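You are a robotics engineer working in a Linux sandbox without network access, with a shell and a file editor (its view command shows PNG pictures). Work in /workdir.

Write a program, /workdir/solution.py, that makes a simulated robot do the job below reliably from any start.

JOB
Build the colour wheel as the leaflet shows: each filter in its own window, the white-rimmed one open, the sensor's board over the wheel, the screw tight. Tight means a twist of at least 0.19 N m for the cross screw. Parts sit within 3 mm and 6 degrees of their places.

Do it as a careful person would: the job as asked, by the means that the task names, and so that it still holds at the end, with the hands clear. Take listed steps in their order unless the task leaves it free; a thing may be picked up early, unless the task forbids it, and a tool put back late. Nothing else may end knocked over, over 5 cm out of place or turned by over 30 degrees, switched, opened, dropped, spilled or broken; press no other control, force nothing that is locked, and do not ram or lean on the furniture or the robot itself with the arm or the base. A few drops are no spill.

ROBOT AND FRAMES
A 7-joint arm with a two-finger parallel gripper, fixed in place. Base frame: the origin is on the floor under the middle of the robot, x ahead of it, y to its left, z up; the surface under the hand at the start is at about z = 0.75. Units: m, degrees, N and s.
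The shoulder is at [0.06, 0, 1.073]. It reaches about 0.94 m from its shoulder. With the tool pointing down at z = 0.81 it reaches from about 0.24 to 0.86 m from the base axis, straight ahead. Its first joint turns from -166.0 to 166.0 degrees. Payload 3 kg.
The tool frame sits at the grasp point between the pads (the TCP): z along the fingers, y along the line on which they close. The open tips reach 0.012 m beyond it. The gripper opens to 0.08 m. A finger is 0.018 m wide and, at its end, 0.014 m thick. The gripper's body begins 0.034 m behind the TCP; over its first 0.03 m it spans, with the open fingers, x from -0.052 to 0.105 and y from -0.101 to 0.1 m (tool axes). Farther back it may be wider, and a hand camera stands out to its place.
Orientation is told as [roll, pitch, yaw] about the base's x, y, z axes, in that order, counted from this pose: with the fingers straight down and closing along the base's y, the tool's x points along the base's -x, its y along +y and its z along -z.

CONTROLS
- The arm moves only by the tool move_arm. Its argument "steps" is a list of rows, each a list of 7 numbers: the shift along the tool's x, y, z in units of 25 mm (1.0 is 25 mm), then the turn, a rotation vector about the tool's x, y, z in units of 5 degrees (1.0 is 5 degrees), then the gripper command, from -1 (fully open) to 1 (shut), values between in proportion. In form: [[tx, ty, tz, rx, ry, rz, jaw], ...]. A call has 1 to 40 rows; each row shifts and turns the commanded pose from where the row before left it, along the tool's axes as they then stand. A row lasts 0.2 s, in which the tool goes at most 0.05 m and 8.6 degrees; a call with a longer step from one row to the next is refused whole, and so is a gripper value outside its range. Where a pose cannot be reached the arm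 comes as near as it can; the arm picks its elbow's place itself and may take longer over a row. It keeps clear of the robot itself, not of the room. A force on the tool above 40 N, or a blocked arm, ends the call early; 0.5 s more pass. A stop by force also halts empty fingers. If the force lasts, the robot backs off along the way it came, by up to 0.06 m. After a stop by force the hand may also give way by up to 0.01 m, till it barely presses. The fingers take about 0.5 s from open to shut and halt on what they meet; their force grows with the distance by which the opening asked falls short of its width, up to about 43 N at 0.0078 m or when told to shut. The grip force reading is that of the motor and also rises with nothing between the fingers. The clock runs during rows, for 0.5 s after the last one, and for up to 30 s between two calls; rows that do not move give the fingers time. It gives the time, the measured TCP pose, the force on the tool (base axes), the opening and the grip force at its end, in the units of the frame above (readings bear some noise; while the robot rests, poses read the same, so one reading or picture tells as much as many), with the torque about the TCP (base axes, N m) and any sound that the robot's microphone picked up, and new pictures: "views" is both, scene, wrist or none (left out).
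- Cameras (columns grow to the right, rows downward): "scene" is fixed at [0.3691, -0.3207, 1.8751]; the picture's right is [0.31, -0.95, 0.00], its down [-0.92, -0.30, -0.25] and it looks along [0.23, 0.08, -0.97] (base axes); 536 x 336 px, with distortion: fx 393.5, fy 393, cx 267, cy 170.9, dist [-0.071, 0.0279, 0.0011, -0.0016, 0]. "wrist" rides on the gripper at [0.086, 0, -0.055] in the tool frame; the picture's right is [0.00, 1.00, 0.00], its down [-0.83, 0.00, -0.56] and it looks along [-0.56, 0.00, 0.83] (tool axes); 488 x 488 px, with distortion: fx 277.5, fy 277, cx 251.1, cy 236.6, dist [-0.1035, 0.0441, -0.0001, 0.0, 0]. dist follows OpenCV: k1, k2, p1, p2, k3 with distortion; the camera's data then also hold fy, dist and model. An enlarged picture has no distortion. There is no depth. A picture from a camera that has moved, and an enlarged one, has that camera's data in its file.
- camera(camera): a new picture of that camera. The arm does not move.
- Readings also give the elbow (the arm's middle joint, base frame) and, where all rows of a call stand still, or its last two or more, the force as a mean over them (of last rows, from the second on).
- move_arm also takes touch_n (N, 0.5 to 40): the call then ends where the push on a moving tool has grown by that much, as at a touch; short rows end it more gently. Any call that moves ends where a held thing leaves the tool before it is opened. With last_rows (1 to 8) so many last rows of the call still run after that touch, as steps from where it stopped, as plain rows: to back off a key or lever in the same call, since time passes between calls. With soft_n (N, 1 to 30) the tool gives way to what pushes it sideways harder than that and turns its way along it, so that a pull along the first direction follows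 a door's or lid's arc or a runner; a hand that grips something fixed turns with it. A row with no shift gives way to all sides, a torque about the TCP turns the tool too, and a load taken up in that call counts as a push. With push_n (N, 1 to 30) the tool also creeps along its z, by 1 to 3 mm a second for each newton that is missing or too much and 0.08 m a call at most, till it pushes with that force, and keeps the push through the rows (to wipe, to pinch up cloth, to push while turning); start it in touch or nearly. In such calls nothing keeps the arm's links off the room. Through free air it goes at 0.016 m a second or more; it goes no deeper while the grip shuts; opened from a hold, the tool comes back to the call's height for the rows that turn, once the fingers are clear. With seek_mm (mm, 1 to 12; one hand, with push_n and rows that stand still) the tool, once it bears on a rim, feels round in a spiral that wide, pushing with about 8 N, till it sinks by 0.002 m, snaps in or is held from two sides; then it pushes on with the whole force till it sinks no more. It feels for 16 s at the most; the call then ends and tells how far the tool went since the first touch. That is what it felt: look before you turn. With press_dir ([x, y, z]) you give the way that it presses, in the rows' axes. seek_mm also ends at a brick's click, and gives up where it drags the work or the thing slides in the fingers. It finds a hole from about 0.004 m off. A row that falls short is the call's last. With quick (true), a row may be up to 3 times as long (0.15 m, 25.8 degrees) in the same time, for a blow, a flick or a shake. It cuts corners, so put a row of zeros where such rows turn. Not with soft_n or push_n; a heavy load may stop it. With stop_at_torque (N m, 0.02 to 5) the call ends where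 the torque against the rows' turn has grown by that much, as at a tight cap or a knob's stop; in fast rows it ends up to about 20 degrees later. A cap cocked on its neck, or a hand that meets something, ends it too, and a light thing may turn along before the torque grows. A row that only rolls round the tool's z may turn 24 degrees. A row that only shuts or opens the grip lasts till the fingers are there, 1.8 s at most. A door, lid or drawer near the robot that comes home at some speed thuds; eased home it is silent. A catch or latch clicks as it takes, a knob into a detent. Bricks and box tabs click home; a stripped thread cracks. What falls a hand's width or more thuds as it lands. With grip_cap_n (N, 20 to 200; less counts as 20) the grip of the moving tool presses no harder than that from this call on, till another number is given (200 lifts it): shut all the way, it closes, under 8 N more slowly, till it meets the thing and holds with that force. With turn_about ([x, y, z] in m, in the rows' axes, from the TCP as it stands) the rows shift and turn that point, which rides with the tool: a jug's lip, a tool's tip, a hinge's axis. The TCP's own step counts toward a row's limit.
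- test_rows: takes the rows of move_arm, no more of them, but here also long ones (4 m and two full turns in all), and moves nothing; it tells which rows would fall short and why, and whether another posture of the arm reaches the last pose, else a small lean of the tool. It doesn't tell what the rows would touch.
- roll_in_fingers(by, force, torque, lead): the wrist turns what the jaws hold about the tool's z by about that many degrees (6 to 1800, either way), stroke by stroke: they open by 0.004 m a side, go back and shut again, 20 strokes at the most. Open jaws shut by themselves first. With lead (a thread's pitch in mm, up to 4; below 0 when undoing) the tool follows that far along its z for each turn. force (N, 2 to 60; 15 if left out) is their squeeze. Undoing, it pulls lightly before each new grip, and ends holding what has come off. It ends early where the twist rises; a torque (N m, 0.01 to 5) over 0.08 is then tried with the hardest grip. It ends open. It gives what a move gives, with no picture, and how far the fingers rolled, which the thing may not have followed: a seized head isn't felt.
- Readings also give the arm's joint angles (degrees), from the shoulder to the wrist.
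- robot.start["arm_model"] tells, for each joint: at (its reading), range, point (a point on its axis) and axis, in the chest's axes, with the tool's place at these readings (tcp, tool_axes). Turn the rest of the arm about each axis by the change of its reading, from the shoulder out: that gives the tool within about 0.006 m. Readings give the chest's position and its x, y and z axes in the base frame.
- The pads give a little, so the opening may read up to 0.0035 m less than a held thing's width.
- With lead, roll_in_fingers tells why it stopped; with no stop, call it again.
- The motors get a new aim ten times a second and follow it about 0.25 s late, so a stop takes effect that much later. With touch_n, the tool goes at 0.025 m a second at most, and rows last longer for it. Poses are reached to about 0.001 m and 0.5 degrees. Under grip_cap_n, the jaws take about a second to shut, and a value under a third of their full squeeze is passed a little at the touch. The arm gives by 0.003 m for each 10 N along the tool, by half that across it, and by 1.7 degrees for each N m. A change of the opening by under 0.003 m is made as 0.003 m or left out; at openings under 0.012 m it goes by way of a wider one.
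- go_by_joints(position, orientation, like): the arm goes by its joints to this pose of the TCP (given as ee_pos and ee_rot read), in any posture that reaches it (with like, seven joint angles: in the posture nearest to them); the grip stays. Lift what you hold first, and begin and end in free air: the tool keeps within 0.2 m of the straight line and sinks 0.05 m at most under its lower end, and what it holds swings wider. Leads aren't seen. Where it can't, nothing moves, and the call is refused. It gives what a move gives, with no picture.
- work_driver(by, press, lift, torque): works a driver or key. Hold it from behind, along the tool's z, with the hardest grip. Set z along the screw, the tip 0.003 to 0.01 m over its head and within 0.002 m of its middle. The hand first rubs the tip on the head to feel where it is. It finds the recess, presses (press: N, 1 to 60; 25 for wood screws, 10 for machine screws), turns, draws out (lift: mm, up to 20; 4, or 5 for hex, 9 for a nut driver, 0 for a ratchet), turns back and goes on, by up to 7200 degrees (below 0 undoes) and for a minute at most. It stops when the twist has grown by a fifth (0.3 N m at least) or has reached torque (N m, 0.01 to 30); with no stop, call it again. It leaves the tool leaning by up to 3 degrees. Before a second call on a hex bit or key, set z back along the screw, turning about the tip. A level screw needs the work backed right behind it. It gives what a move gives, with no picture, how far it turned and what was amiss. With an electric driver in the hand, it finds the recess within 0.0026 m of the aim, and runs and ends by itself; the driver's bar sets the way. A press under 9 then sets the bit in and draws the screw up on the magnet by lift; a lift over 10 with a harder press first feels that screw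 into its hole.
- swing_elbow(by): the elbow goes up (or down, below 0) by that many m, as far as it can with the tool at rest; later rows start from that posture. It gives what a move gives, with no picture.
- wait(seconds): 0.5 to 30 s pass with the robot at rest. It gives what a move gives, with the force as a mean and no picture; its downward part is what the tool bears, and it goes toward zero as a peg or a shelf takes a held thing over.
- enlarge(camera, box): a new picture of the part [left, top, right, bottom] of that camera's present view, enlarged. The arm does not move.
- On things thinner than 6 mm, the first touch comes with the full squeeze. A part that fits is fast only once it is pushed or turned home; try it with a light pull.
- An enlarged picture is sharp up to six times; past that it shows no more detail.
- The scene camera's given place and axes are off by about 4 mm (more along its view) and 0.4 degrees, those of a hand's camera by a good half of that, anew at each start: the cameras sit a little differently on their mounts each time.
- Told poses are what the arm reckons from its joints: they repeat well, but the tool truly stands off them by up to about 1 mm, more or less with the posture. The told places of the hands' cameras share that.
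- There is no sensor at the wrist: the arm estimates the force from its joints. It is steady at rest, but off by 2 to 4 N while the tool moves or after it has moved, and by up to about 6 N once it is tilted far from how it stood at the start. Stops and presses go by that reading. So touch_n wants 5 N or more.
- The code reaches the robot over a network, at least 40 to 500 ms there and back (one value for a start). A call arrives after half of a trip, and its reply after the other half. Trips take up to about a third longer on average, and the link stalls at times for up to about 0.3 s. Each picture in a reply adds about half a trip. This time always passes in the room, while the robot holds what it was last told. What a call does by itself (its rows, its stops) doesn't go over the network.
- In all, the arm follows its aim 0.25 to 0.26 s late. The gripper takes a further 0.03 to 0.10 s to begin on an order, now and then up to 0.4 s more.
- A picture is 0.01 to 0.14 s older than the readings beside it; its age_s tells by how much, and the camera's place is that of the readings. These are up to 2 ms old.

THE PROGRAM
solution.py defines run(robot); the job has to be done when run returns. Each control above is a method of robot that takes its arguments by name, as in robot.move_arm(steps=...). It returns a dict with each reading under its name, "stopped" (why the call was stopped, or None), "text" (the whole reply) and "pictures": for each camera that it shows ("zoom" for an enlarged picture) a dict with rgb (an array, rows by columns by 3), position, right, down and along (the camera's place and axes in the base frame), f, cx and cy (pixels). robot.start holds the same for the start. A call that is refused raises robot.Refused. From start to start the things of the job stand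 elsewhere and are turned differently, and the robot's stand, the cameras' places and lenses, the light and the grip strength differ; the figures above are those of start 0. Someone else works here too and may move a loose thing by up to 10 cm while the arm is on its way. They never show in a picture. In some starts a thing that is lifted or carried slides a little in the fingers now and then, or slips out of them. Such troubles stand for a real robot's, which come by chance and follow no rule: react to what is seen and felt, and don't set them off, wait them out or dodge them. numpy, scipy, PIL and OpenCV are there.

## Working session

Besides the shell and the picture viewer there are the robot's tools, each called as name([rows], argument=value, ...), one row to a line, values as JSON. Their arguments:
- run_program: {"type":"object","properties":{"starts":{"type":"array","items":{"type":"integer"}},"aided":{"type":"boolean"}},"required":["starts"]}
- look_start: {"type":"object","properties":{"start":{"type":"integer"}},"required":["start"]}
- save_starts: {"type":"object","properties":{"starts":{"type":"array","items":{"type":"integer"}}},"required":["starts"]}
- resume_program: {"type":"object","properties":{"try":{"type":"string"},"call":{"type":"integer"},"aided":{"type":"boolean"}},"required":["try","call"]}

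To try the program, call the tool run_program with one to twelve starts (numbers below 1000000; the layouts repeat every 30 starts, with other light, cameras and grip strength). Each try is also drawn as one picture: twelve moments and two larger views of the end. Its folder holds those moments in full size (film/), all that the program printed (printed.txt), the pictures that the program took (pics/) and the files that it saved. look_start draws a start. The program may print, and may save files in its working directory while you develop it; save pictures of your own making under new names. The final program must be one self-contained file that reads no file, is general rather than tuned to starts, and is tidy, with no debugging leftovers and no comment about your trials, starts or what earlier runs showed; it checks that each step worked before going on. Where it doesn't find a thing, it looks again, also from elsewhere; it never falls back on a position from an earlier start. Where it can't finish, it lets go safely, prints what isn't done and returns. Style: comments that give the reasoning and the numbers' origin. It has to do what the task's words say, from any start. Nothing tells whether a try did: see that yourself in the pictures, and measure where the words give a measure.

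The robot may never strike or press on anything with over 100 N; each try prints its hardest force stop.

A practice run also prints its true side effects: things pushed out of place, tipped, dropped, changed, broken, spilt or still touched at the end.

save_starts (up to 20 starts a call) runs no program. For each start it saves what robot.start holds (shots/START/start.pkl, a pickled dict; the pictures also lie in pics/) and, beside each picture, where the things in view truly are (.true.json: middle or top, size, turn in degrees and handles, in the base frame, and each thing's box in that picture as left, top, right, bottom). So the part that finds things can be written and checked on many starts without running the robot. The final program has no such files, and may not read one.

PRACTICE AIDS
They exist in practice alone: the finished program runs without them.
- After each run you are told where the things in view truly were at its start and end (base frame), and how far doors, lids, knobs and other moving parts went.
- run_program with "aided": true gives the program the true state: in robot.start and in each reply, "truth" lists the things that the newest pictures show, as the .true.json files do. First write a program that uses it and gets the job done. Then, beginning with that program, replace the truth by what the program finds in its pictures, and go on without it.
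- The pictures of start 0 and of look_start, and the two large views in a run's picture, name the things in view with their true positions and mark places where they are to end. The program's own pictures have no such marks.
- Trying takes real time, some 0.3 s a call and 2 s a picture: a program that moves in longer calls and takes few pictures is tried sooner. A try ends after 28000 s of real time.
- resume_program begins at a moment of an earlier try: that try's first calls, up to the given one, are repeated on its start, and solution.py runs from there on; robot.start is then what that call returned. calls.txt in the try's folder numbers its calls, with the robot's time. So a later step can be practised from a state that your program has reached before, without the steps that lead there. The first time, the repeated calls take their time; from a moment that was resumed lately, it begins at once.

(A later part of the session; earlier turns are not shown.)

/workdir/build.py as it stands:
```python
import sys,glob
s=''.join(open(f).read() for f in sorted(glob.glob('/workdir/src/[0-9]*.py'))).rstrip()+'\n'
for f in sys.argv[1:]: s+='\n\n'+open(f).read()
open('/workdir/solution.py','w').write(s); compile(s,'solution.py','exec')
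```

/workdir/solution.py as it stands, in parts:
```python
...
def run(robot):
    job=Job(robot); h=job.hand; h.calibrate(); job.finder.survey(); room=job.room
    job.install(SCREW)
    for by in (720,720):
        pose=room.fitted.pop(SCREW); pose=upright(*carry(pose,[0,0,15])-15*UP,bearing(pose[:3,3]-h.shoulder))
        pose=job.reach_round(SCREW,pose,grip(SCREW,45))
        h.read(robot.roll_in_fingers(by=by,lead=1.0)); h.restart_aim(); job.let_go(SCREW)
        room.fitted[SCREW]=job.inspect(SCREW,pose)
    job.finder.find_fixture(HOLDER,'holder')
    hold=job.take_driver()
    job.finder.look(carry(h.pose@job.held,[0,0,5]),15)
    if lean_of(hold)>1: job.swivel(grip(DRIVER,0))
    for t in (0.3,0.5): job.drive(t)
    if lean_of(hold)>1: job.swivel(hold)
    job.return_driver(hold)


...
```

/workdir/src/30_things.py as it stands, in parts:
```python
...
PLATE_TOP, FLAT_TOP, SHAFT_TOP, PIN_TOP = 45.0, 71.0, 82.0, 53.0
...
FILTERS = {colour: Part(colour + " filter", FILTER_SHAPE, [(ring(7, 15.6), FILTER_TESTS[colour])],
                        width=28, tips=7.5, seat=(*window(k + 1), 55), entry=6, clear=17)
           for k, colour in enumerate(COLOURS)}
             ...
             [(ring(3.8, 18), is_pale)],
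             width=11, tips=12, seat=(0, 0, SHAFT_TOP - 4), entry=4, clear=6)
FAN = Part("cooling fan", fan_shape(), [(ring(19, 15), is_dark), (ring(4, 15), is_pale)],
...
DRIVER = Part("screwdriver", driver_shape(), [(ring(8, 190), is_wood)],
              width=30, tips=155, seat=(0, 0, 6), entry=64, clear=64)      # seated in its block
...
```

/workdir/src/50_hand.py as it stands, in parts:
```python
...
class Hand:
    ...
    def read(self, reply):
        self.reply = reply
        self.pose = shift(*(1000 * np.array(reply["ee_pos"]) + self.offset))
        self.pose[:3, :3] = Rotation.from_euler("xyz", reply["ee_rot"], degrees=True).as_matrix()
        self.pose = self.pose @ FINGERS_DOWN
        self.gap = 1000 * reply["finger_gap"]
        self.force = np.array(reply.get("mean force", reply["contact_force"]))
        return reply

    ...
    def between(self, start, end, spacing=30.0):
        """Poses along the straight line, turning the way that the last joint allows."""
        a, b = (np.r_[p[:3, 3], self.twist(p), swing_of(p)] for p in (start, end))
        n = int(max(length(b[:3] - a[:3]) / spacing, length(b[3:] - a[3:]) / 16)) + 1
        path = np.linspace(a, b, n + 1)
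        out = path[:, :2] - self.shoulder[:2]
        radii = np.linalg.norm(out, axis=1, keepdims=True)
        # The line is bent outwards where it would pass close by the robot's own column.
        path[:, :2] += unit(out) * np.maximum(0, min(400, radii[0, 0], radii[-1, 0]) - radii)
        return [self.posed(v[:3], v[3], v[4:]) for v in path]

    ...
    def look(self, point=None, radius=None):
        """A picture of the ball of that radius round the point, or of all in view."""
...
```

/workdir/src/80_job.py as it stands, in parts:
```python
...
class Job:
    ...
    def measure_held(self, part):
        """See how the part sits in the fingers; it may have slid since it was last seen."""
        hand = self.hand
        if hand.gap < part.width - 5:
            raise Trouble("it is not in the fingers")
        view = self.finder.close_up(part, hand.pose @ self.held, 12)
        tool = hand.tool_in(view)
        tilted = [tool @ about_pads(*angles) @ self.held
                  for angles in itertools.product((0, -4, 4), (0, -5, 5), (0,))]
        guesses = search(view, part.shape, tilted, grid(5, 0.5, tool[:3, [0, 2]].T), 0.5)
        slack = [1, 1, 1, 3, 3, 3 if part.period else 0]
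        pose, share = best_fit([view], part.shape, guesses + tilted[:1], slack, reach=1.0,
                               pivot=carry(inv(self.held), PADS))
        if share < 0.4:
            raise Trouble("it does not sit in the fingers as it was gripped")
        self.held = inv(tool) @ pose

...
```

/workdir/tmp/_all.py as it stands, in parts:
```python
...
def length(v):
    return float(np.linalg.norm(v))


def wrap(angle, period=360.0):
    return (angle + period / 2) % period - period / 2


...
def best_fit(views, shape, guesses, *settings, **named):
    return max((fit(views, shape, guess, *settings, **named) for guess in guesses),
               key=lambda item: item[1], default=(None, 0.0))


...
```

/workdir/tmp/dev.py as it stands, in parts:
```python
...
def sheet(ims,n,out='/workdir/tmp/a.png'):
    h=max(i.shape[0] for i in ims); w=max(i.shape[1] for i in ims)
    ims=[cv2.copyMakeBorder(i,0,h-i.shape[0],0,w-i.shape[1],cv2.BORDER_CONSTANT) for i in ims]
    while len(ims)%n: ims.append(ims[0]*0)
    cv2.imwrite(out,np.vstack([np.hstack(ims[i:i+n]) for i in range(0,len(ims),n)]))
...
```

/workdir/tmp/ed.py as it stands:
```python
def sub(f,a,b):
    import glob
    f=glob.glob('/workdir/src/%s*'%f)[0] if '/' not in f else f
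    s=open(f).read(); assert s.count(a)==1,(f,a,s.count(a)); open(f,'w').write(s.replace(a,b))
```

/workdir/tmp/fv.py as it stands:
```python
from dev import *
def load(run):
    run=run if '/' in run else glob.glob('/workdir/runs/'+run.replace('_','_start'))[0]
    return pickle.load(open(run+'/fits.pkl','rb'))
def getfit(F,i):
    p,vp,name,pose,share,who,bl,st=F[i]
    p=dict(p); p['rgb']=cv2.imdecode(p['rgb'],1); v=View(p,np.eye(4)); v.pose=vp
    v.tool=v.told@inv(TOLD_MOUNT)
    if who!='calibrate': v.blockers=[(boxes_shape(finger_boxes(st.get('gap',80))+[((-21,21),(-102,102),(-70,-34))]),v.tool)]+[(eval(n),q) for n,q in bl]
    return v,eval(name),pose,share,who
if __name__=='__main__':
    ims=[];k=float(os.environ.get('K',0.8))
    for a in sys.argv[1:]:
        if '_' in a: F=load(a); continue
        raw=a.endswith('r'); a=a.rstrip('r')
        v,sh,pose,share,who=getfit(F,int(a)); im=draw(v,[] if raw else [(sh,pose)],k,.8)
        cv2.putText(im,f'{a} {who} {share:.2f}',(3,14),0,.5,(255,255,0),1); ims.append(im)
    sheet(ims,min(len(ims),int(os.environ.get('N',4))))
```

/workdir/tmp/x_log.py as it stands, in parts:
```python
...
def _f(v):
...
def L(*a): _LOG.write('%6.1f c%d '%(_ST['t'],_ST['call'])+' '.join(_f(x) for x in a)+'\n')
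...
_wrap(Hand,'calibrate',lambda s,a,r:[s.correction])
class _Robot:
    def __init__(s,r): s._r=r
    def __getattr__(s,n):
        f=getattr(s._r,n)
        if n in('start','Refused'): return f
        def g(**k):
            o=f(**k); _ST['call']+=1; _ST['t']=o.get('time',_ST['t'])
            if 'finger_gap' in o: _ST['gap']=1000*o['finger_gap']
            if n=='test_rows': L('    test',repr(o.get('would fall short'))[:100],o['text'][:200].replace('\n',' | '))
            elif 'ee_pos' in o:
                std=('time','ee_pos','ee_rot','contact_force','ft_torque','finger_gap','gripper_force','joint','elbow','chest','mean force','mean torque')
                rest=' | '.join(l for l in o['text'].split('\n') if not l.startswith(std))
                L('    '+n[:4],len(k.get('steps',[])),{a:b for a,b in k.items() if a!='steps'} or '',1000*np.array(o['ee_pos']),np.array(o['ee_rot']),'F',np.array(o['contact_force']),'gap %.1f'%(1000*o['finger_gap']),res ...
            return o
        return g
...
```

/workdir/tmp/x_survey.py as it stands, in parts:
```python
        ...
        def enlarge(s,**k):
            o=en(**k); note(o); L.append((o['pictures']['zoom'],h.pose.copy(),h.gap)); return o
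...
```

run_program(starts=[3,0])

```text
start 3: the program ran to its end; ended at 351 s after 110 calls; force stops 0; side effects: none; picture: runs/015_start3/film.png
truly, at the start (base frame, m): shaft spacer middle [0.781, 0.267, 0.756], turned -105.0 degrees; wheel disc middle [0.545, 0.506, 0.757], turned 72.0 degrees; red filter middle [0.496, 0.241, 0.758], turned -89.0 degrees; orange filter middle [0.479, 0.086, 0.758], turned -148.0 degrees; yellow filter middle [0.605, 0.018, 0.758], turned 90.0 degrees; green filter middle [0.815, 0.164, 0.758], turned -171.0 degrees; teal filter middle [0.668, 0.077, 0.758], turned -67.0 degrees; blue filter middle [0.683, -0.1, 0.758], turned -115.0 degrees; purple filter middle [0.53, 0.009, 0.758], turned 105.0 degrees; pink filter middle [0.609, 0.09, 0.758], turned 8.0 degrees; retaining disc middle [0.831, 0.385, 0.756], turned -129.0 degrees; home sensor middle [0.762, 0.486, 0.764], turned 165.0 degrees; cooling fan middle [0.497, 0.688, 0.757], turned 138.0 degrees; cross screw middle [0.681, -0.026, 0.759], turned 143.0 degrees; cross screwdriver middle [0.792, -0.078, 0.851], turned -91.0 degrees; tool block middle [0.792, -0.08, 0.785], turned -91.0 degrees
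truly, at the end (base frame, m): shaft spacer middle [0.781, 0.267, 0.756], turned -105.0 degrees; wheel disc middle [0.545, 0.506, 0.757], turned 72.0 degrees; red filter middle [0.496, 0.241, 0.758], turned -89.0 degrees; orange filter middle [0.479, 0.086, 0.758], turned -148.0 degrees; yellow filter middle [0.605, 0.018, 0.758], turned 90.0 degrees; green filter middle [0.815, 0.164, 0.758], turned -171.0 degrees; teal filter middle [0.668, 0.077, 0.758], turned -67.0 degrees; blue filter middle [0.683, -0.1, 0.758], turned -115.0 degrees; purple filter middle [0.53, 0.009, 0.758], turned 105.0 degrees; pink filter middle [0.609, 0.09, 0.758], turned 8.0 degrees; retaining disc middle [0.831, 0.385, 0.756], turned -129.0 degrees; home sensor middle [0.762, 0.486, 0.764], turned 165.0 degrees; cooling fan middle [0.497, 0.688, 0.757], turned 138.0 degrees; cross screwdriver middle [0.794, -0.078, 0.851], turned -75.0 degrees; tool block middle [0.792, -0.08, 0.785], turned -91.0 degrees; screw holder middle [0.745, 0.09, 0.758], turned -90.0 degrees

start 0: the program ran to its end; ended at 116 s after 52 calls; force stops 0; side effects: none; picture: runs/015_start0/film.png
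truly, at the start (base frame, m): shaft spacer middle [0.739, -0.058, 0.756], turned -115.0 degrees; wheel disc middle [0.522, 0.006, 0.757], turned -112.0 degrees; red filter middle [0.382, -0.499, 0.758], turned 90.0 degrees; orange filter middle [0.507, -0.37, 0.758], turned 102.0 degrees; yellow filter middle [0.489, -0.427, 0.758], turned 168.0 degrees; green filter middle [0.61, -0.618, 0.758], turned 48.0 degrees; teal filter middle [0.41, -0.389, 0.758], turned 165.0 degrees; blue filter middle [0.768, -0.432, 0.758], turned -92.0 degrees; purple filter middle [0.774, -0.164, 0.758], turned 78.0 degrees; pink filter middle [0.718, -0.536, 0.758], turned 72.0 degrees; retaining disc middle [0.682, 0.2, 0.756], turned 83.0 degrees; home sensor middle [0.819, -0.027, 0.764], turned -92.0 degrees; cooling fan middle [0.778, 0.093, 0.757], turned 92.0 degrees; cross screw middle [0.478, -0.207, 0.759], turned 81.0 degrees
truly, at the end (base frame, m): wheel disc middle [0.522, 0.006, 0.757], turned -112.0 degrees; red filter middle [0.382, -0.499, 0.758], turned 90.0 degrees; orange filter middle [0.507, -0.37, 0.758], turned 102.0 degrees; yellow filter middle [0.489, -0.427, 0.758], turned 168.0 degrees; green filter middle [0.61, -0.618, 0.758], turned 48.0 degrees; teal filter middle [0.41, -0.389, 0.758], turned 165.0 degrees; blue filter middle [0.768, -0.432, 0.758], turned -92.0 degrees; pink filter middle [0.718, -0.536, 0.758], turned 72.0 degrees; retaining disc middle [0.682, 0.2, 0.756], turned 83.0 degrees; cooling fan middle [0.778, 0.093, 0.757], turned 92.0 degrees; cross screw middle [0.625, -0.2, 0.833], turned 98.0 degrees; screw holder middle [0.695, -0.41, 0.758], turned -90.0 degrees; leaflet middle [0.952, -0.159, 0.883], turned -91.0 degrees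; cross screwdriver middle [0.809, -0.54, 0.851], turned -114.0 degrees; tool block middle [0.808, -0.542, 0.785], turned -114.0 degrees
CRASH lution.py", line 1315, in go
    raise Trouble("the hand did not get where it was to go")
<run_path>.Trouble: the hand did not get where it was to go
```

```bash
cd /workdir && sed -n '/find cross/,$p' runs/015_start3/log.txt | grep -v -E "move [0-9]+ .*gap [0-9.]+ $| steer " | cut -c8-260; echo; sed -n '/place cross/,/Traceback/p' runs/015_start0/log.txt | cut -c8-300
```

```text
c20 find cross screw None -> [681.51 -23.71 748.17 0.00 0.00 0.00]
c21     test None every row is in reach
c21 choose_grip cross screw [681.51 -23.71 748.17 0.00 0.00 0.00] 0,10,-10,20 [674.17 301.52 829.02 -0.00 -0.00 -90.04] -> [0.00 0.00 23.80 31.26 -177.27 -0.00] lean -0.00 twist -22.82 spare 177.15
c23   fit#11 reach_round SCREW.shape 0.79 [682.02 -24.40 749.83 0.00 0.00 0.00]
c28   fit#12 measure_held SCREW.shape 0.85 [681.50 -23.90 762.03 0.19 0.11 -0.04]
c28 measure_held cross screw -> None [-0.58 -0.00 -23.84 0.11 0.00 -20.20] gap 9.90
c29     test None every row is in reach
c31   fit#13 measure_held SCREW.shape 0.86 [674.30 302.11 846.34 0.03 -0.09 49.81]
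c31 measure_held cross screw -> None [-0.45 -0.02 -23.92 0.09 -0.19 -20.20] gap 9.90
c33   fit#14 measure_base STAND 0.81 [674.58 301.11 750.39 -0.06 -0.00 -89.89]
c40 lower [674.78 301.70 851.81 103.53 -147.02 0.27] -> -0.36
c40 place cross screw -> -0.36
c43   fit#15 inspect SCREW.shape 0.86 [674.89 301.78 825.21 -0.13 0.21 50.28]
c43 inspect cross screw [674.44 301.59 827.53 0.04 0.04 50.30] -> [674.89 301.78 825.21 -0.13 0.21 50.28] off [-0.62 0.26 -3.18 -0.24 0.05 140.17]
c45   fit#16 reach_round SCREW.shape 0.83 [674.99 302.21 825.41 0.00 0.00 26.15]
c48     roll 0 {'by': 720, 'lead': 1.0} (674.4 300.0 846.3) (-0.4 -0.2 70.6) F (0.5 0.3 -1.2) gap 17.9 fingers rolled: 720.0 | strokes: 6
c51   fit#17 inspect SCREW.shape 0.87 [675.07 302.02 823.13 -0.02 0.19 26.11]
c51 inspect cross screw [674.99 302.21 825.41 0.00 0.00 26.15] -> [675.07 302.02 823.13 -0.02 0.19 26.11] off [-0.85 0.45 -5.26 -0.12 0.13 116.00]
c53   fit#18 reach_round SCREW.shape 0.82 [675.04 301.98 823.21 0.00 0.00 26.16]
c56     roll 0 {'by': 720, 'lead': 1.0} (674.6 300.2 843.9) (0.2 0.2 70.5) F (-0.6 -0.8 -1.3) gap 17.9 fingers rolled: 720.0 | strokes: 6
c59   fit#19 inspect SCREW.shape 0.83 [674.87 301.92 821.11 -0.12 0.19 26.13]
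c59 inspect cross screw [675.04 301.98 823.21 0.00 0.00 26.16] -> [674.87 301.92 821.11 -0.12 0.19 26.13] off [-0.76 0.24 -7.28 -0.20 0.05 116.02]
c61   fit#20 find_fixture HOLDER 1.00 [744.66 92.39 751.52 0.00 0.00 90.12]
c61 find_fixture  holder -> [744.66 92.39 751.52 0.00 0.00 90.12]
c63   fit#21 find_fixture BLOCK 0.98 [792.25 -77.72 750.06 0.00 0.00 89.19]
c63 find_fixture  tool block -> [792.25 -77.72 750.06 0.00 0.00 89.19]
c64     test None every row is in reach
c64 choose_grip screwdriver [792.25 -77.72 756.06 0.00 0.00 89.19] range(0, 70, 5) -> [0.00 0.00 166.80 76.07 163.14 0.00] lean -0.00 twist 0.24 spare 68.52
c66   fit#22 reach_round DRIVER.shape 0.82 [792.87 -77.91 756.06 -0.61 -0.01 89.19]
c75   fit#23 measure_held DRIVER.shape 0.90 [794.14 -77.35 831.70 -0.95 -1.03 89.20]
c75 measure_held screwdriver -> None [1.30 -0.45 -167.13 -0.54 -0.70 50.09] gap 29.30
c78   fit#24 measure_held DRIVER.shape 0.88 [673.38 300.08 853.49 0.14 -0.73 121.22]
c78 measure_held screwdriver -> None [-0.32 -0.66 -167.42 -0.48 -0.50 50.09] gap 27.40
c85     work 0 {'by': 3600, 'press': 10, 'lift': 4, 'torque': 0.3} (676.0 298.6 1006.3) (-0.7 -1.3 -64.4) F (-0.9 -0.2 -2.4) gap 27.2 turned: 541.0
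c88   fit#25 inspect SCREW.shape 0.88 [675.13 301.75 819.07 1.88 -0.07 26.13]
c88 inspect cross screw [674.87 301.92 821.11 -0.12 0.19 26.13] -> [675.13 301.75 819.07 1.88 -0.07 26.13] off [-0.59 0.51 -9.32 1.69 1.50 116.01]
c88 drive 0.30 -> None
c90   fit#26 measure_held DRIVER.shape 0.89 [673.18 300.51 851.51 -0.34 -0.39 120.89]
c90 measure_held screwdriver -> None [-3.06 0.50 -166.94 0.08 -0.18 50.09] gap 27.20
c97     work 0 {'by': 3600, 'press': 10, 'lift': 4, 'torque': 0.5} (676.0 300.0 1000.0) (0.3 -1.9 33.1) F (-1.5 -0.7 -0.2) gap 29.1 turned: 227.0 | stopped: the twist has grown
c100   fit#27 inspect SCREW.shape 0.89 [675.88 302.49 815.22 0.58 -0.21 26.16]
c100 inspect cross screw [675.13 301.75 819.07 1.88 -0.07 26.13] -> [675.88 302.49 815.22 0.58 -0.21 26.16] off [-1.33 1.26 -13.17 0.71 0.30 116.05]
c100 drive 0.50 -> None
c102   fit#28 measure_held DRIVER.shape 0.90 [795.23 -76.66 832.37 -0.34 -1.18 89.25]
c102 measure_held screwdriver -> None [-1.77 0.15 -166.26 -0.37 -0.85 50.09] gap 28.90
c108 lower [795.68 -75.01 922.27 60.08 -168.79 0.51] 12 -> -0.62
c110 END cpu 14.92

c40 place cross screw -> -0.37
c41     move 2  (624.8 -201.1 851.5) (4.2 0.0 29.9) F (1.6 -0.5 2.8) gap 21.4 
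c42     move 4  (625.1 -200.7 870.8) (4.2 0.0 29.9) F (0.3 2.1 2.5) gap 21.4 
c43   fit#15 inspect SCREW.shape 0.87 [626.52 -200.50 825.39 -0.11 0.07 10.01]
c43 inspect cross screw [626.26 -201.37 827.66 -0.57 0.01 10.01] -> [626.52 -200.50 825.39 -0.11 0.07 10.01] off [-0.95 0.96 -3.14 0.07 0.10 100.02]
c44     move 5  (625.9 -199.4 861.7) (0.2 -0.1 25.6) F (0.3 0.0 2.5) gap 21.4 
c45   fit#16 reach_round SCREW.shape 0.85 [626.60 -200.54 825.34 0.00 0.00 -19.48]
c46     move 3 {'touch_n': 12} (625.9 -199.5 861.6) (0.2 -0.1 25.6) F (0.5 0.3 2.6) gap 21.4 
c46 steer [626.60 -200.54 861.94 39.75 -175.56 -0.00] 2.00 -> None miss [0.25 -0.28 0.29 -0.20 -0.10 -0.08]
c47     move 5 {'touch_n': 12} (625.8 -199.2 848.9) (-0.3 0.0 25.6) F (0.5 0.6 0.4) gap 21.4 
c47 steer [626.60 -200.54 849.14 39.75 -175.56 -0.00] 0.50 -> None miss [0.21 0.03 0.19 0.30 -0.00 -0.08]
c48     roll 0 {'by': 720, 'lead': 1.0} (625.6 -199.5 847.0) (0.0 -0.1 -155.3) F (0.3 1.2 1.7) gap 17.9 fingers rolled: 720.0 | strokes: 5
c49     move 2  (625.6 -199.5 847.0) (0.0 -0.1 -155.3) F (0.4 1.2 1.7) gap 27.8 
c50     move 4  (626.0 -199.2 865.9) (0.0 -0.1 -155.3) F (1.2 1.3 1.2) gap 27.8 
c51   fit#17 inspect SCREW.shape 0.92 [625.01 -201.53 823.39 -0.07 0.08 -19.49]
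c51 inspect cross screw [626.60 -200.54 825.34 0.00 0.00 -19.48] -> [625.01 -201.53 823.39 -0.07 0.08 -19.49] off [0.07 -0.55 -5.15 0.05 0.18 70.52]
c52     move 28  (623.7 -200.5 865.6) (0.0 0.3 179.2) F (-0.1 0.9 1.4) gap 20.8 out of reach, approached as far as the arm can: row 5 (row 5: joint 2, 7 at its end (1 is at the shoulder); short by 0.002 m and 4.0 degrees)
c52 Traceback (most recent call last):
```

```bash
cd /workdir/tmp && python3 fv.py 015_3 23 25 27 26 && cp a.png b.png && ls ../runs/015_start3/pics/*zoom.png | tail -12 | tr '\n' ' ' && python3 - <<'E'
from dev import *
fs=sorted(glob.glob('../runs/015_start3/pics/*zoom.png'))
top=cv2.imread('b.png')
sheet([top,np.hstack([cv2.resize(cv2.imread(fs[i]),(390,390)) for i in (-10,-8,-7,-3)])],1)
E
grep -E "^ *[0-9.]+ c(8[3-6]|9[5-8]) " ../runs/015_start3/log.txt | cut -c1-150
```

```text
../runs/015_start3/pics/081_zoom.png ../runs/015_start3/pics/091_zoom.png ../runs/015_start3/pics/092_zoom.png ../runs/015_start3/pics/095_zoom.png ../runs/015_start3/pics/101_zoom.png ../runs/015_start3/pics/104_zoom.png ../runs/015_start3/pics/106_zoom.png ../runs/015_start3/pics/108_zoom.png ../runs/015_start3/pics/115_zoom.png ../runs/015_start3/pics/118_zoom.png ../runs/015_start3/pics/120_zoom.png ../runs/015_start3/pics/122_zoom.png  224.2 c83     move 3 {'touch_n': 12} (674.3 302.1 1010.5) (0.3 0.1 71.2) F (-0.4 0.7 -0.9) gap 27.4 
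 224.2 c83 steer [674.39 302.48 1010.33 104.73 -146.39 -0.00] -> None miss [-0.18 0.15 -0.52 -0.30 0.10 -0.04]
 279.9 c85     work 0 {'by': 3600, 'press': 10, 'lift': 4, 'torque': 0.3} (676.0 298.6 1006.3) (-0.7 -1.3 -64.4) F (-0.9 -0.2 -2.4) gap 27.2 turned: 5
 294.8 c95     move 3 {'touch_n': 12} (677.6 304.1 1007.8) (0.0 0.1 70.7) F (1.1 1.1 -2.0) gap 27.2 
 294.8 c95 steer [676.70 303.95 1007.81 104.65 -146.46 -0.00] -> None miss [-1.00 -0.61 -0.34 -0.00 0.10 0.39]
 324.2 c97     work 0 {'by': 3600, 'press': 10, 'lift': 4, 'torque': 0.5} (676.0 300.0 1000.0) (0.3 -1.9 33.1) F (-1.5 -0.7 -0.2) gap 29.1 turned: 227
```

View /workdir/tmp/a.png

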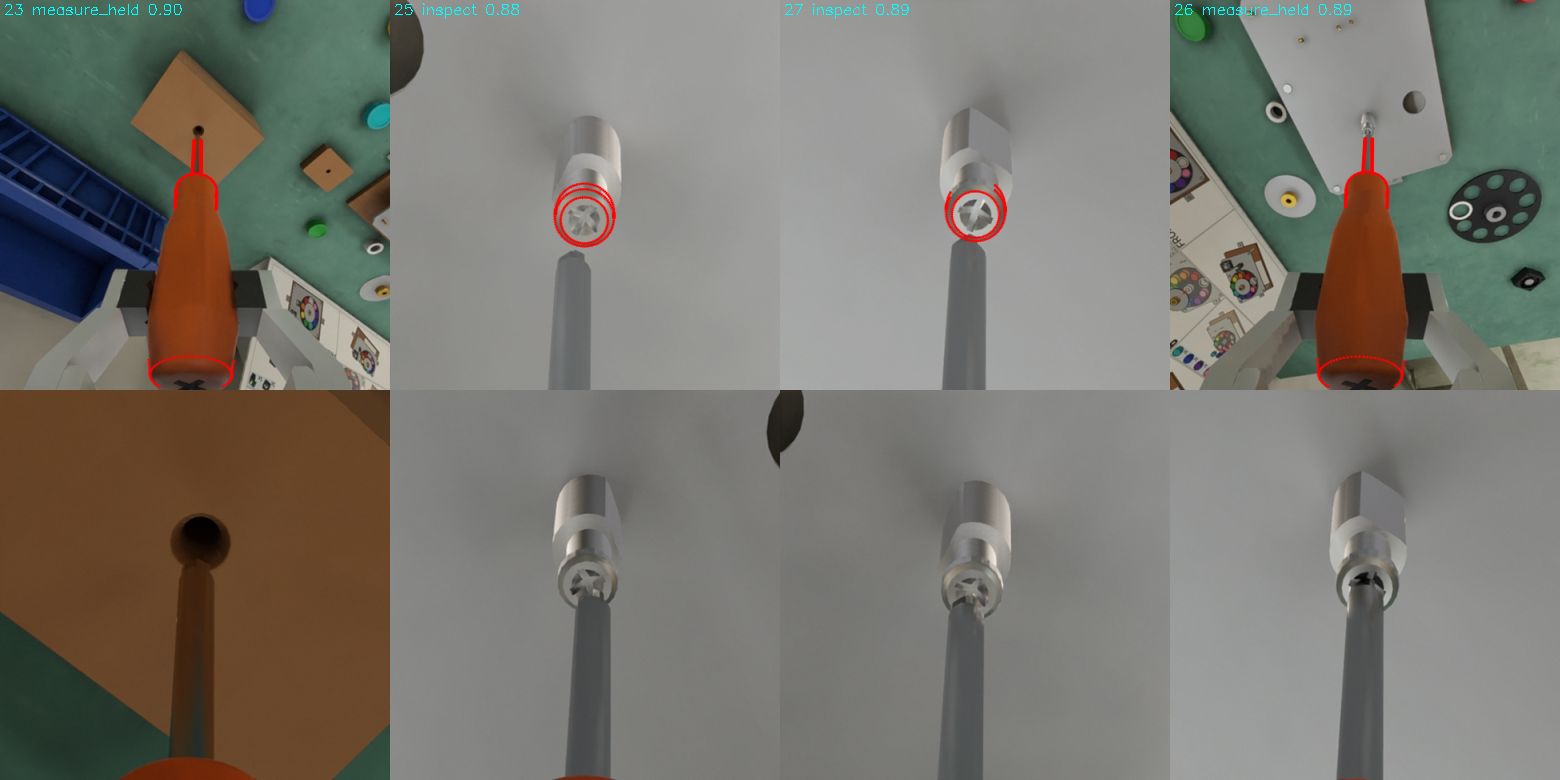

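```bash
cd /workdir/tmp && cp x_exp.py x_drv.py && cat > x_exp.py <<'E'
def run(robot):
    def mv(rows,**k):
        o=robot.move_arm(steps=rows,**k); return o
    Z=[0]*6
    z=robot.start['ee_pos'][2]*1000
    mv([[0,0,(z-846.3)/25/5,0,0,0,.5]]*5+[Z+[.5]]*3)
    for i in range(3):
        o=robot.roll_in_fingers(by=1800,lead=1.0)
        if o['stopped']: break
    box=[190,290,310,410]
    robot.enlarge(camera='wrist',box=box)
    for t in (0.15,0.22,0.3,0.4,0.6):
        o=robot.roll_in_fingers(by=360,lead=1.0,torque=t,force=40)
        robot.enlarge(camera='wrist',box=box)
E
cd .. && python3 build.py tmp/x_exp.py tmp/x_log.py; sed -n 57,60p runs/015_start3/calls.txt
```

```text
57 182.2 s move_arm
58 183.7 s move_arm
59 183.9 s enlarge
60 188.9 s move_arm
```

resume_program(try="015_start3", call=58)

```text
start 3: the program ran to its end; ended at 384 s after 13 calls; force stops 0; side effects: none; picture: runs/016_start3/film.png
truly, at the start (base frame, m): shaft spacer middle [0.781, 0.267, 0.756], turned -105.0 degrees; wheel disc middle [0.545, 0.506, 0.757], turned 72.0 degrees; red filter middle [0.496, 0.241, 0.758], turned -89.0 degrees; orange filter middle [0.479, 0.086, 0.758], turned -148.0 degrees; yellow filter middle [0.605, 0.018, 0.758], turned 90.0 degrees; green filter middle [0.815, 0.164, 0.758], turned -171.0 degrees; teal filter middle [0.668, 0.077, 0.758], turned -67.0 degrees; blue filter middle [0.683, -0.1, 0.758], turned -115.0 degrees; purple filter middle [0.53, 0.009, 0.758], turned 105.0 degrees; pink filter middle [0.609, 0.09, 0.758], turned 8.0 degrees; retaining disc middle [0.831, 0.385, 0.756], turned -129.0 degrees; home sensor middle [0.762, 0.486, 0.764], turned 165.0 degrees; cooling fan middle [0.497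, 0.688, 0.757], turned 138.0 degrees; cross screw middle [0.681, -0.026, 0.759], turned 143.0 degrees; cross screwdriver middle [0.792, -0.078, 0.851], turned -91.0 degrees; tool block middle [0.792, -0.08, 0.785], turned -91.0 degrees
truly, at the end (base frame, m): wheel disc middle [0.545, 0.506, 0.757], turned 72.0 degrees; red filter middle [0.496, 0.241, 0.758], turned -89.0 degrees; yellow filter middle [0.605, 0.018, 0.758], turned 90.0 degrees; blue filter middle [0.683, -0.1, 0.758], turned -115.0 degrees; pink filter middle [0.609, 0.09, 0.758], turned 8.0 degrees; retaining disc middle [0.831, 0.385, 0.756], turned -129.0 degrees; home sensor middle [0.762, 0.486, 0.764], turned 165.0 degrees; cooling fan middle [0.497, 0.688, 0.757], turned 138.0 degrees; cross screw middle [0.675, 0.3, 0.829], turned -147.0 degrees; screw holder middle [0.745, 0.09, 0.758], turned -90.0 degrees; leaflet middle [1.008, 0.368, 0.883], turned -92.0 degrees; cross screwdriver middle [0.792, -0.078, 0.851], turned -91.0 degrees; tool block middle [0.792, -0.08, 0.785], turned -91.0 degrees
```

```bash
cd /workdir/tmp && cut -c1-260 ../runs/016_start3/log.txt; python3 - <<'E'
from dev import *
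sheet([cv2.resize(cv2.imread(f)[60:420,100:380],None,fx=.8,fy=.8) for f in sorted(glob.glob('../runs/016_start3/pics/*zoom.png'))[-6:]],6)
E
```

```text
 186.0 c1     move 8  (674.3 300.6 846.5) (0.2 0.2 70.5) F (1.5 1.1 1.1) gap 19.9 
 241.1 c2     roll 0 {'by': 1800, 'lead': 1.0} (674.3 299.9 845.1) (0.6 0.0 36.8) F (0.6 0.4 0.0) gap 17.9 fingers rolled: 724.0 | strokes: 7 | stopped: it turns too hard, or the strokes slip, at about 0.14 N m
 272.2 c4     roll 0 {'by': 360, 'lead': 1.0, 'torque': 0.15, 'force': 40} (674.7 300.0 844.6) (0.8 0.2 37.1) F (-0.9 0.0 -0.2) gap 17.9 fingers rolled: 360.0 | strokes: 4
 300.9 c6     roll 0 {'by': 360, 'lead': 1.0, 'torque': 0.22, 'force': 40} (674.6 300.1 844.2) (1.0 0.5 36.9) F (-0.1 -0.4 0.5) gap 17.9 fingers rolled: 360.0 | strokes: 4
 328.0 c8     roll 0 {'by': 360, 'lead': 1.0, 'torque': 0.3, 'force': 40} (675.1 300.4 843.9) (0.3 0.6 36.6) F (0.1 -1.4 0.4) gap 17.9 fingers rolled: 360.0 | strokes: 4
 355.6 c10     roll 0 {'by': 360, 'lead': 1.0, 'torque': 0.4, 'force': 40} (674.7 300.2 843.8) (0.3 0.8 36.6) F (-0.2 1.1 -0.2) gap 17.9 fingers rolled: 360.0 | strokes: 4
 383.1 c12     roll 0 {'by': 360, 'lead': 1.0, 'torque': 0.6, 'force': 40} (674.9 300.2 843.8) (0.3 0.7 36.0) F (0.4 0.0 0.0) gap 17.9 fingers rolled: 360.0 | strokes: 4
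 383.1 c13 END cpu 0.66
```

View /workdir/tmp/a.png

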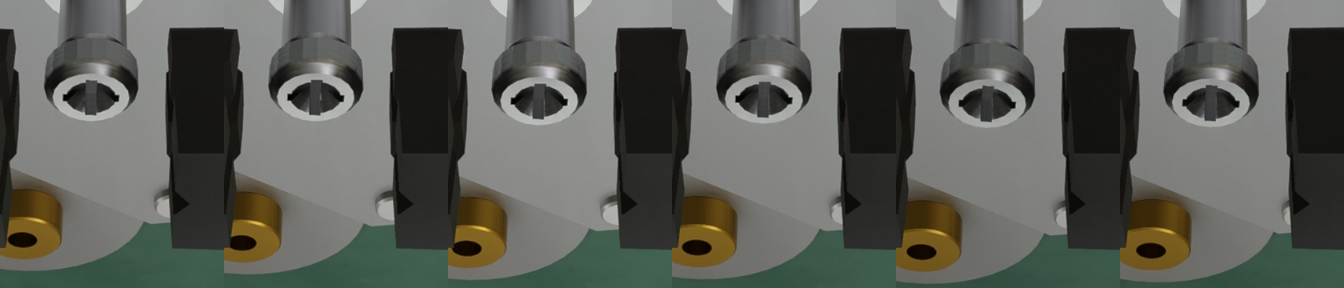

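```bash
cd /workdir/tmp && python3 - <<'E'
from ed import sub
sub('50','''        self.force = np''','''        self.wound = -reply["joint angles"][6] - self.easy_twist
        self.force = np''')
sub('50','''        n = int(max(length(b[:3]''','''        a[3] = self.wound + wrap(a[3] - self.wound)
        n = int(max(length(b[:3]''')
sub('80','''        slack = [1, 1, 1, 3, 3, 3 if part.period else 0]
        pose, share = best_fit([view], part.shape''','''        slack = [1, 1, 1, 3, 3, 3 if part.period else 0]
        views = [view] + [self.finder.look(guesses[0][:3, 3], 20, at=[DRIVER.shape])] * 1 if part is DRIVER else [view]
        pose, share = best_fit(views, part.shape''')
sub('30','seat=(0, 0, SHAFT_TOP - 4), entry=4, clear=6','seat=(0, 0, 75), entry=7, clear=9')
sub('./x_log.py','class _Robot:','''def _names():
    d={}
    for k,v in list(globals().items()):
        if isinstance(v,(Shape,Part)): d[k]=v
        if isinstance(v,Part): d[k+'.shape']=v.shape
        if isinstance(v,type) and v.__module__==Job.__module__: d[k]=v
    d.update({'F'+k:v for k,v in FILTERS.items()}); return d
def save_state(job):
    ids={id(v):k for k,v in _names().items()}
    class P(_pickle.Pickler):
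        def persistent_id(s,o): return 'robot' if isinstance(o,_Robot) else ids.get(id(o))
    with open('state_%d.pkl'%_ST['call'],'wb') as f: P(f).dump((job,job.hand.robot.start))
def load_state(robot,f):
    d=_names(); d['robot']=robot
    class U(_pickle.Unpickler):
        def persistent_load(s,k): return d[k]
    job,robot.start=U(open('/workdir/runs/'+f,'rb')).load(); _ST['call']=int(f.split('_')[-1][:-4]); return job
def _mark(name):
    for c in _CL:
        if name in c.__dict__:
            def g(self,*a,_f=getattr(c,name),**k):
                L('>>>',name,*a); save_state(self); return _f(self,*a,**k)
            setattr(c,name,g)
for _n in ('install','take_driver','swivel','drive','tighten','return_driver'): _mark(_n)
class _Robot:''')
sub('./x_drv.py','for by in (720,720):','for by in (1080,1080):')
sub('./x_drv.py','for t in (0.3,0.5)','for t in (0.3,)')
E
cd .. && python3 build.py tmp/x_drv.py tmp/x_log.py
```

```text
(no output)
```

run_program(starts=[0])

```text
start 0: the program ran to its end; ended at 310 s after 121 calls; force stops 0; side effects: cw tools pz is still touched; picture: runs/017_start0/film.png
truly, at the start (base frame, m): shaft spacer middle [0.739, -0.058, 0.756], turned -115.0 degrees; wheel disc middle [0.522, 0.006, 0.757], turned -112.0 degrees; red filter middle [0.382, -0.499, 0.758], turned 90.0 degrees; orange filter middle [0.507, -0.37, 0.758], turned 102.0 degrees; yellow filter middle [0.489, -0.427, 0.758], turned 168.0 degrees; green filter middle [0.61, -0.618, 0.758], turned 48.0 degrees; teal filter middle [0.41, -0.389, 0.758], turned 165.0 degrees; blue filter middle [0.768, -0.432, 0.758], turned -92.0 degrees; purple filter middle [0.774, -0.164, 0.758], turned 78.0 degrees; pink filter middle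 [0.718, -0.536, 0.758], turned 72.0 degrees; retaining disc middle [0.682, 0.2, 0.756], turned 83.0 degrees; home sensor middle [0.819, -0.027, 0.764], turned -92.0 degrees; cooling fan middle [0.778, 0.093, 0.757], turned 92.0 degrees; cross screw middle [0.478, -0.207, 0.759], turned 81.0 degrees
truly, at the end (base frame, m): shaft spacer middle [0.739, -0.058, 0.756], turned -115.0 degrees; wheel disc middle [0.522, 0.006, 0.757], turned -112.0 degrees; red filter middle [0.382, -0.499, 0.758], turned 90.0 degrees; orange filter middle [0.507, -0.37, 0.758], turned 102.0 degrees; yellow filter middle [0.489, -0.427, 0.758], turned 168.0 degrees; green filter middle [0.61, -0.618, 0.758], turned 48.0 degrees; teal filter middle [0.41, -0.389, 0.758], turned 165.0 degrees; purple filter middle [0.774, -0.164, 0.758], turned 78.0 degrees; retaining disc middle [0.682, 0.2, 0.756], turned 83.0 degrees; home sensor middle [0.819, -0.027, 0.764], turned -92.0 degrees; cooling fan middle [0.778, 0.093, 0.757], turned 92.0 degrees; cross screwdriver middle [0.806, -0.54, 0.918], turned -112.0 degrees; tool block middle [0.808, -0.541, 0.785], turned -114.0 degrees; screw holder middle [0.711, -0.422, 0.758], turned -91.0 degrees; blue tote middle [0.975, -0.65, 0.8], turned -93.0 degrees; leaflet middle [0.952, -0.159, 0.883], turned -91.0 degrees
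CRASH  File "solution.py", line 1323, in steer
    raise Trouble("the hand met something in its way")
<run_path>.Trouble: the hand met something in its way
```

```bash
cd /workdir && grep roll runs/017_start0/log.txt | cut -c8-260; sed -n '/find_fixture  holder/,/Traceback/p' runs/017_start0/log.txt | grep -v -E " steer |move 3 \{.*gap [0-9.]+ $" | cut -c8-230
```

```text
c50     roll 0 {'by': 1080, 'lead': 1.0} (625.2 -200.0 845.5) (-0.7 0.3 -156.4) F (0.9 1.3 0.7) gap 17.9 fingers rolled: 1080.0 | strokes: 7
c58     roll 0 {'by': 1080, 'lead': 1.0} (625.0 -199.9 843.2) (0.2 0.4 -156.2) F (0.3 0.9 1.9) gap 17.0 fingers rolled: 1080.0 | strokes: 7
c63 find_fixture  holder -> [694.35 -410.93 751.62 0.00 0.00 90.04]
c63 >>> take_driver
c64     move 6  (637.9 -418.0 1075.5) (0.0 14.9 -36.2) F (0.2 1.4 1.1) gap 27.2 
c65   fit#21 find_fixture BLOCK 0.94 [807.40 -542.66 749.86 0.00 0.00 66.40]
c65 find_fixture  tool block -> [807.40 -542.66 749.86 0.00 0.00 66.40]
c66     test None every row is in reach
c66 choose_grip screwdriver [807.40 -542.66 755.86 0.00 0.00 66.40] range(0, 70, 5) -> [0.00 2.34 167.95 97.52 97.52 -45.48] lean 50.00 twist -32.58 spare 6.91
c67     move 16  (803.9 -540.5 966.9) (0.2 -50.0 -23.8) F (2.1 -1.4 2.1) gap 40.0 
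c68   fit#22 reach_round DRIVER.shape 0.89 [805.62 -541.54 755.87 0.23 1.11 66.40]
c70     move 11 {'touch_n': 12} (806.2 -538.2 923.6) (-0.9 -49.3 -23.0) F (2.6 -1.5 0.6) gap 40.0 
c71     move 2  (806.2 -538.1 923.2) (-1.6 -49.5 -22.5) F (2.5 -2.2 -0.1) gap 31.0 
c72     move 12  (807.1 -537.0 999.2) (-1.1 -49.3 -22.9) F (2.6 -1.4 -1.4) gap 31.0 
c74   fit#23 measure_held DRIVER.shape 0.87 [808.29 -540.25 830.80 -0.18 0.73 66.46]
c74 measure_held screwdriver -> None [-125.97 0.27 -111.01 38.82 38.58 83.90] gap 31.00
c75 >>> swivel [0.00 0.00 166.80 0.00 180.00 0.00]
c76     move 15  (691.5 -408.2 950.3) (-0.7 -49.4 -32.2) F (1.2 -1.8 -0.1) gap 31.0 
c78   fit#24 measure_held DRIVER.shape 0.78 [692.47 -410.47 782.20 0.17 0.59 57.48]
c78 measure_held screwdriver -> None [-126.22 0.40 -110.49 39.06 38.86 83.83] gap 31.00
c79     move 5 {'touch_n': 12} (690.6 -407.8 938.6) (-0.1 -49.7 -32.6) F (1.3 -1.3 -0.2) gap 31.0 
c84     move 10 {'touch_n': 8} (690.8 -408.5 925.3) (0.5 -50.1 -33.2) F (0.8 -0.6 3.5) gap 31.0 
c84 lower [691.59 -409.35 923.34 37.14 125.80 -17.37] -> 2.01
c85     move 4  (690.9 -408.4 925.2) (0.4 -50.2 -33.2) F (0.9 -0.8 4.5) gap 31.4 
c86     move 28  (691.7 -409.8 926.5) (0.1 -0.2 -33.1) F (0.5 1.1 7.5) gap 31.4 
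c87     move 2  (691.7 -410.2 926.4) (0.3 -0.1 -33.1) F (1.6 0.2 7.1) gap 31.0 
c88     move 5  (692.7 -409.5 944.4) (0.4 0.2 -33.1) F (1.4 1.3 0.2) gap 31.0 
c90   fit#25 measure_held DRIVER.shape 0.85 [699.51 -412.23 775.99 -0.89 -1.21 57.27]
c90 measure_held screwdriver -> None [6.81 1.04 -168.45 -0.92 -1.34 90.33] gap 31.00
c90 swivel [0.00 0.00 166.80 0.00 180.00 0.00] -> None
c90 >>> drive 0.30
c91     move 17  (618.4 -203.5 1019.1) (0.0 0.1 25.4) F (1.7 1.2 0.2) gap 31.0 
c93   fit#26 measure_held DRIVER.shape 0.93 [620.99 -202.63 850.03 1.13 1.03 115.80]
c93 measure_held screwdriver -> None [2.87 1.08 -168.90 1.20 0.63 90.34] gap 31.00
c94     move 5 {'touch_n': 12} (622.0 -202.3 1009.7) (0.0 0.1 25.4) F (1.6 0.2 0.6) gap 31.0 
c100     work 0 {'by': 3600, 'press': 10, 'lift': 4, 'torque': 0.3} (625.2 -199.1 1003.4) (-0.6 0.6 0.0) F (2.4 1.9 2.0) gap 31.0 turned: 5.0 | stopped: the twist has grown
c102     move 4  (624.7 -199.2 1018.0) (-0.6 0.6 -0.1) F (1.2 0.3 0.8) gap 31.0 
c103   fit#27 inspect SCREW.shape 0.81 [625.87 -201.29 817.30 -0.01 0.36 -19.62]
c103 inspect cross screw [624.99 -201.09 819.23 0.11 0.18 -19.62] -> [625.87 -201.29 817.30 -0.01 0.36 -19.62] off [-0.16 0.26 -8.48 -0.13 0.45 70.38]
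c103 drive 0.30 -> None
c103 >>> swivel [0.00 2.34 167.95 97.52 97.52 -45.48]
c104     move 18  (689.2 -406.7 951.3) (-0.3 -1.2 -32.7) F (2.0 -0.4 -0.2) gap 31.0 
c106   fit#28 measure_held DRIVER.shape 0.87 [694.42 -411.13 782.50 -0.03 0.04 57.64]
c106 measure_held screwdriver -> None [2.20 0.84 -168.68 1.24 0.78 90.34] gap 31.00
c107     move 5 {'touch_n': 12} (688.4 -406.8 938.8) (-0.1 -1.3 -33.1) F (1.7 1.1 -0.1) gap 31.0 
c110     move 10 {'touch_n': 8} (688.7 -406.8 926.6) (0.0 -1.3 -33.1) F (0.6 1.0 5.5) gap 31.0 
c110 lower [689.34 -407.68 924.21 50.69 171.51 -1.00] -> 2.44
c111     move 4  (688.6 -406.7 926.6) (0.0 -1.3 -33.1) F (1.2 0.9 2.2) gap 31.4 
c112     move 28  (687.5 -405.1 923.1) (-0.1 -50.1 -32.9) F (2.0 -1.2 -0.4) gap 31.4 
c113     move 2  (686.5 -405.5 922.9) (-0.1 -50.1 -32.9) F (2.4 -1.6 0.1) gap 30.7 
c114     move 5  (686.5 -405.4 942.9) (-0.1 -50.0 -32.9) F (1.9 -1.2 -0.8) gap 30.7 
c116   fit#29 measure_held DRIVER.shape 0.74 [710.01 -422.37 780.14 -7.61 -3.83 57.21]
c116 measure_held screwdriver -> None [-106.19 -0.41 -126.03 32.76 32.85 85.86] gap 30.70
c116 swivel [0.00 2.34 167.95 97.52 97.52 -45.48] -> None
c116 >>> return_driver [0.00 2.34 167.95 97.52 97.52 -45.48]
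c117     move 15  (802.5 -538.1 996.9) (-0.3 -42.0 -23.3) F (1.8 -0.7 -1.1) gap 30.7 
c119   fit#30 measure_held DRIVER.shape 0.96 [810.00 -543.37 831.48 -1.98 -0.80 66.75]
c119 measure_held screwdriver -> None [-103.77 -0.52 -128.41 31.33 31.43 86.25] gap 30.70
c120     move 4 {'touch_n': 12} (802.7 -538.2 987.7) (-0.2 -40.1 -23.5) F (3.1 -1.3 0.5) gap 30.7 
c121     move 3 {'touch_n': 12} (802.7 -538.2 987.6) (-0.2 -40.1 -23.4) F (3.2 -1.2 0.8) gap 30.7 out of reach, approached as far as the arm can: row 1 (row 1: the arm is stretched; short by 0.003 m and 0.0 degrees)
c121 Traceback (most recent call last):
```

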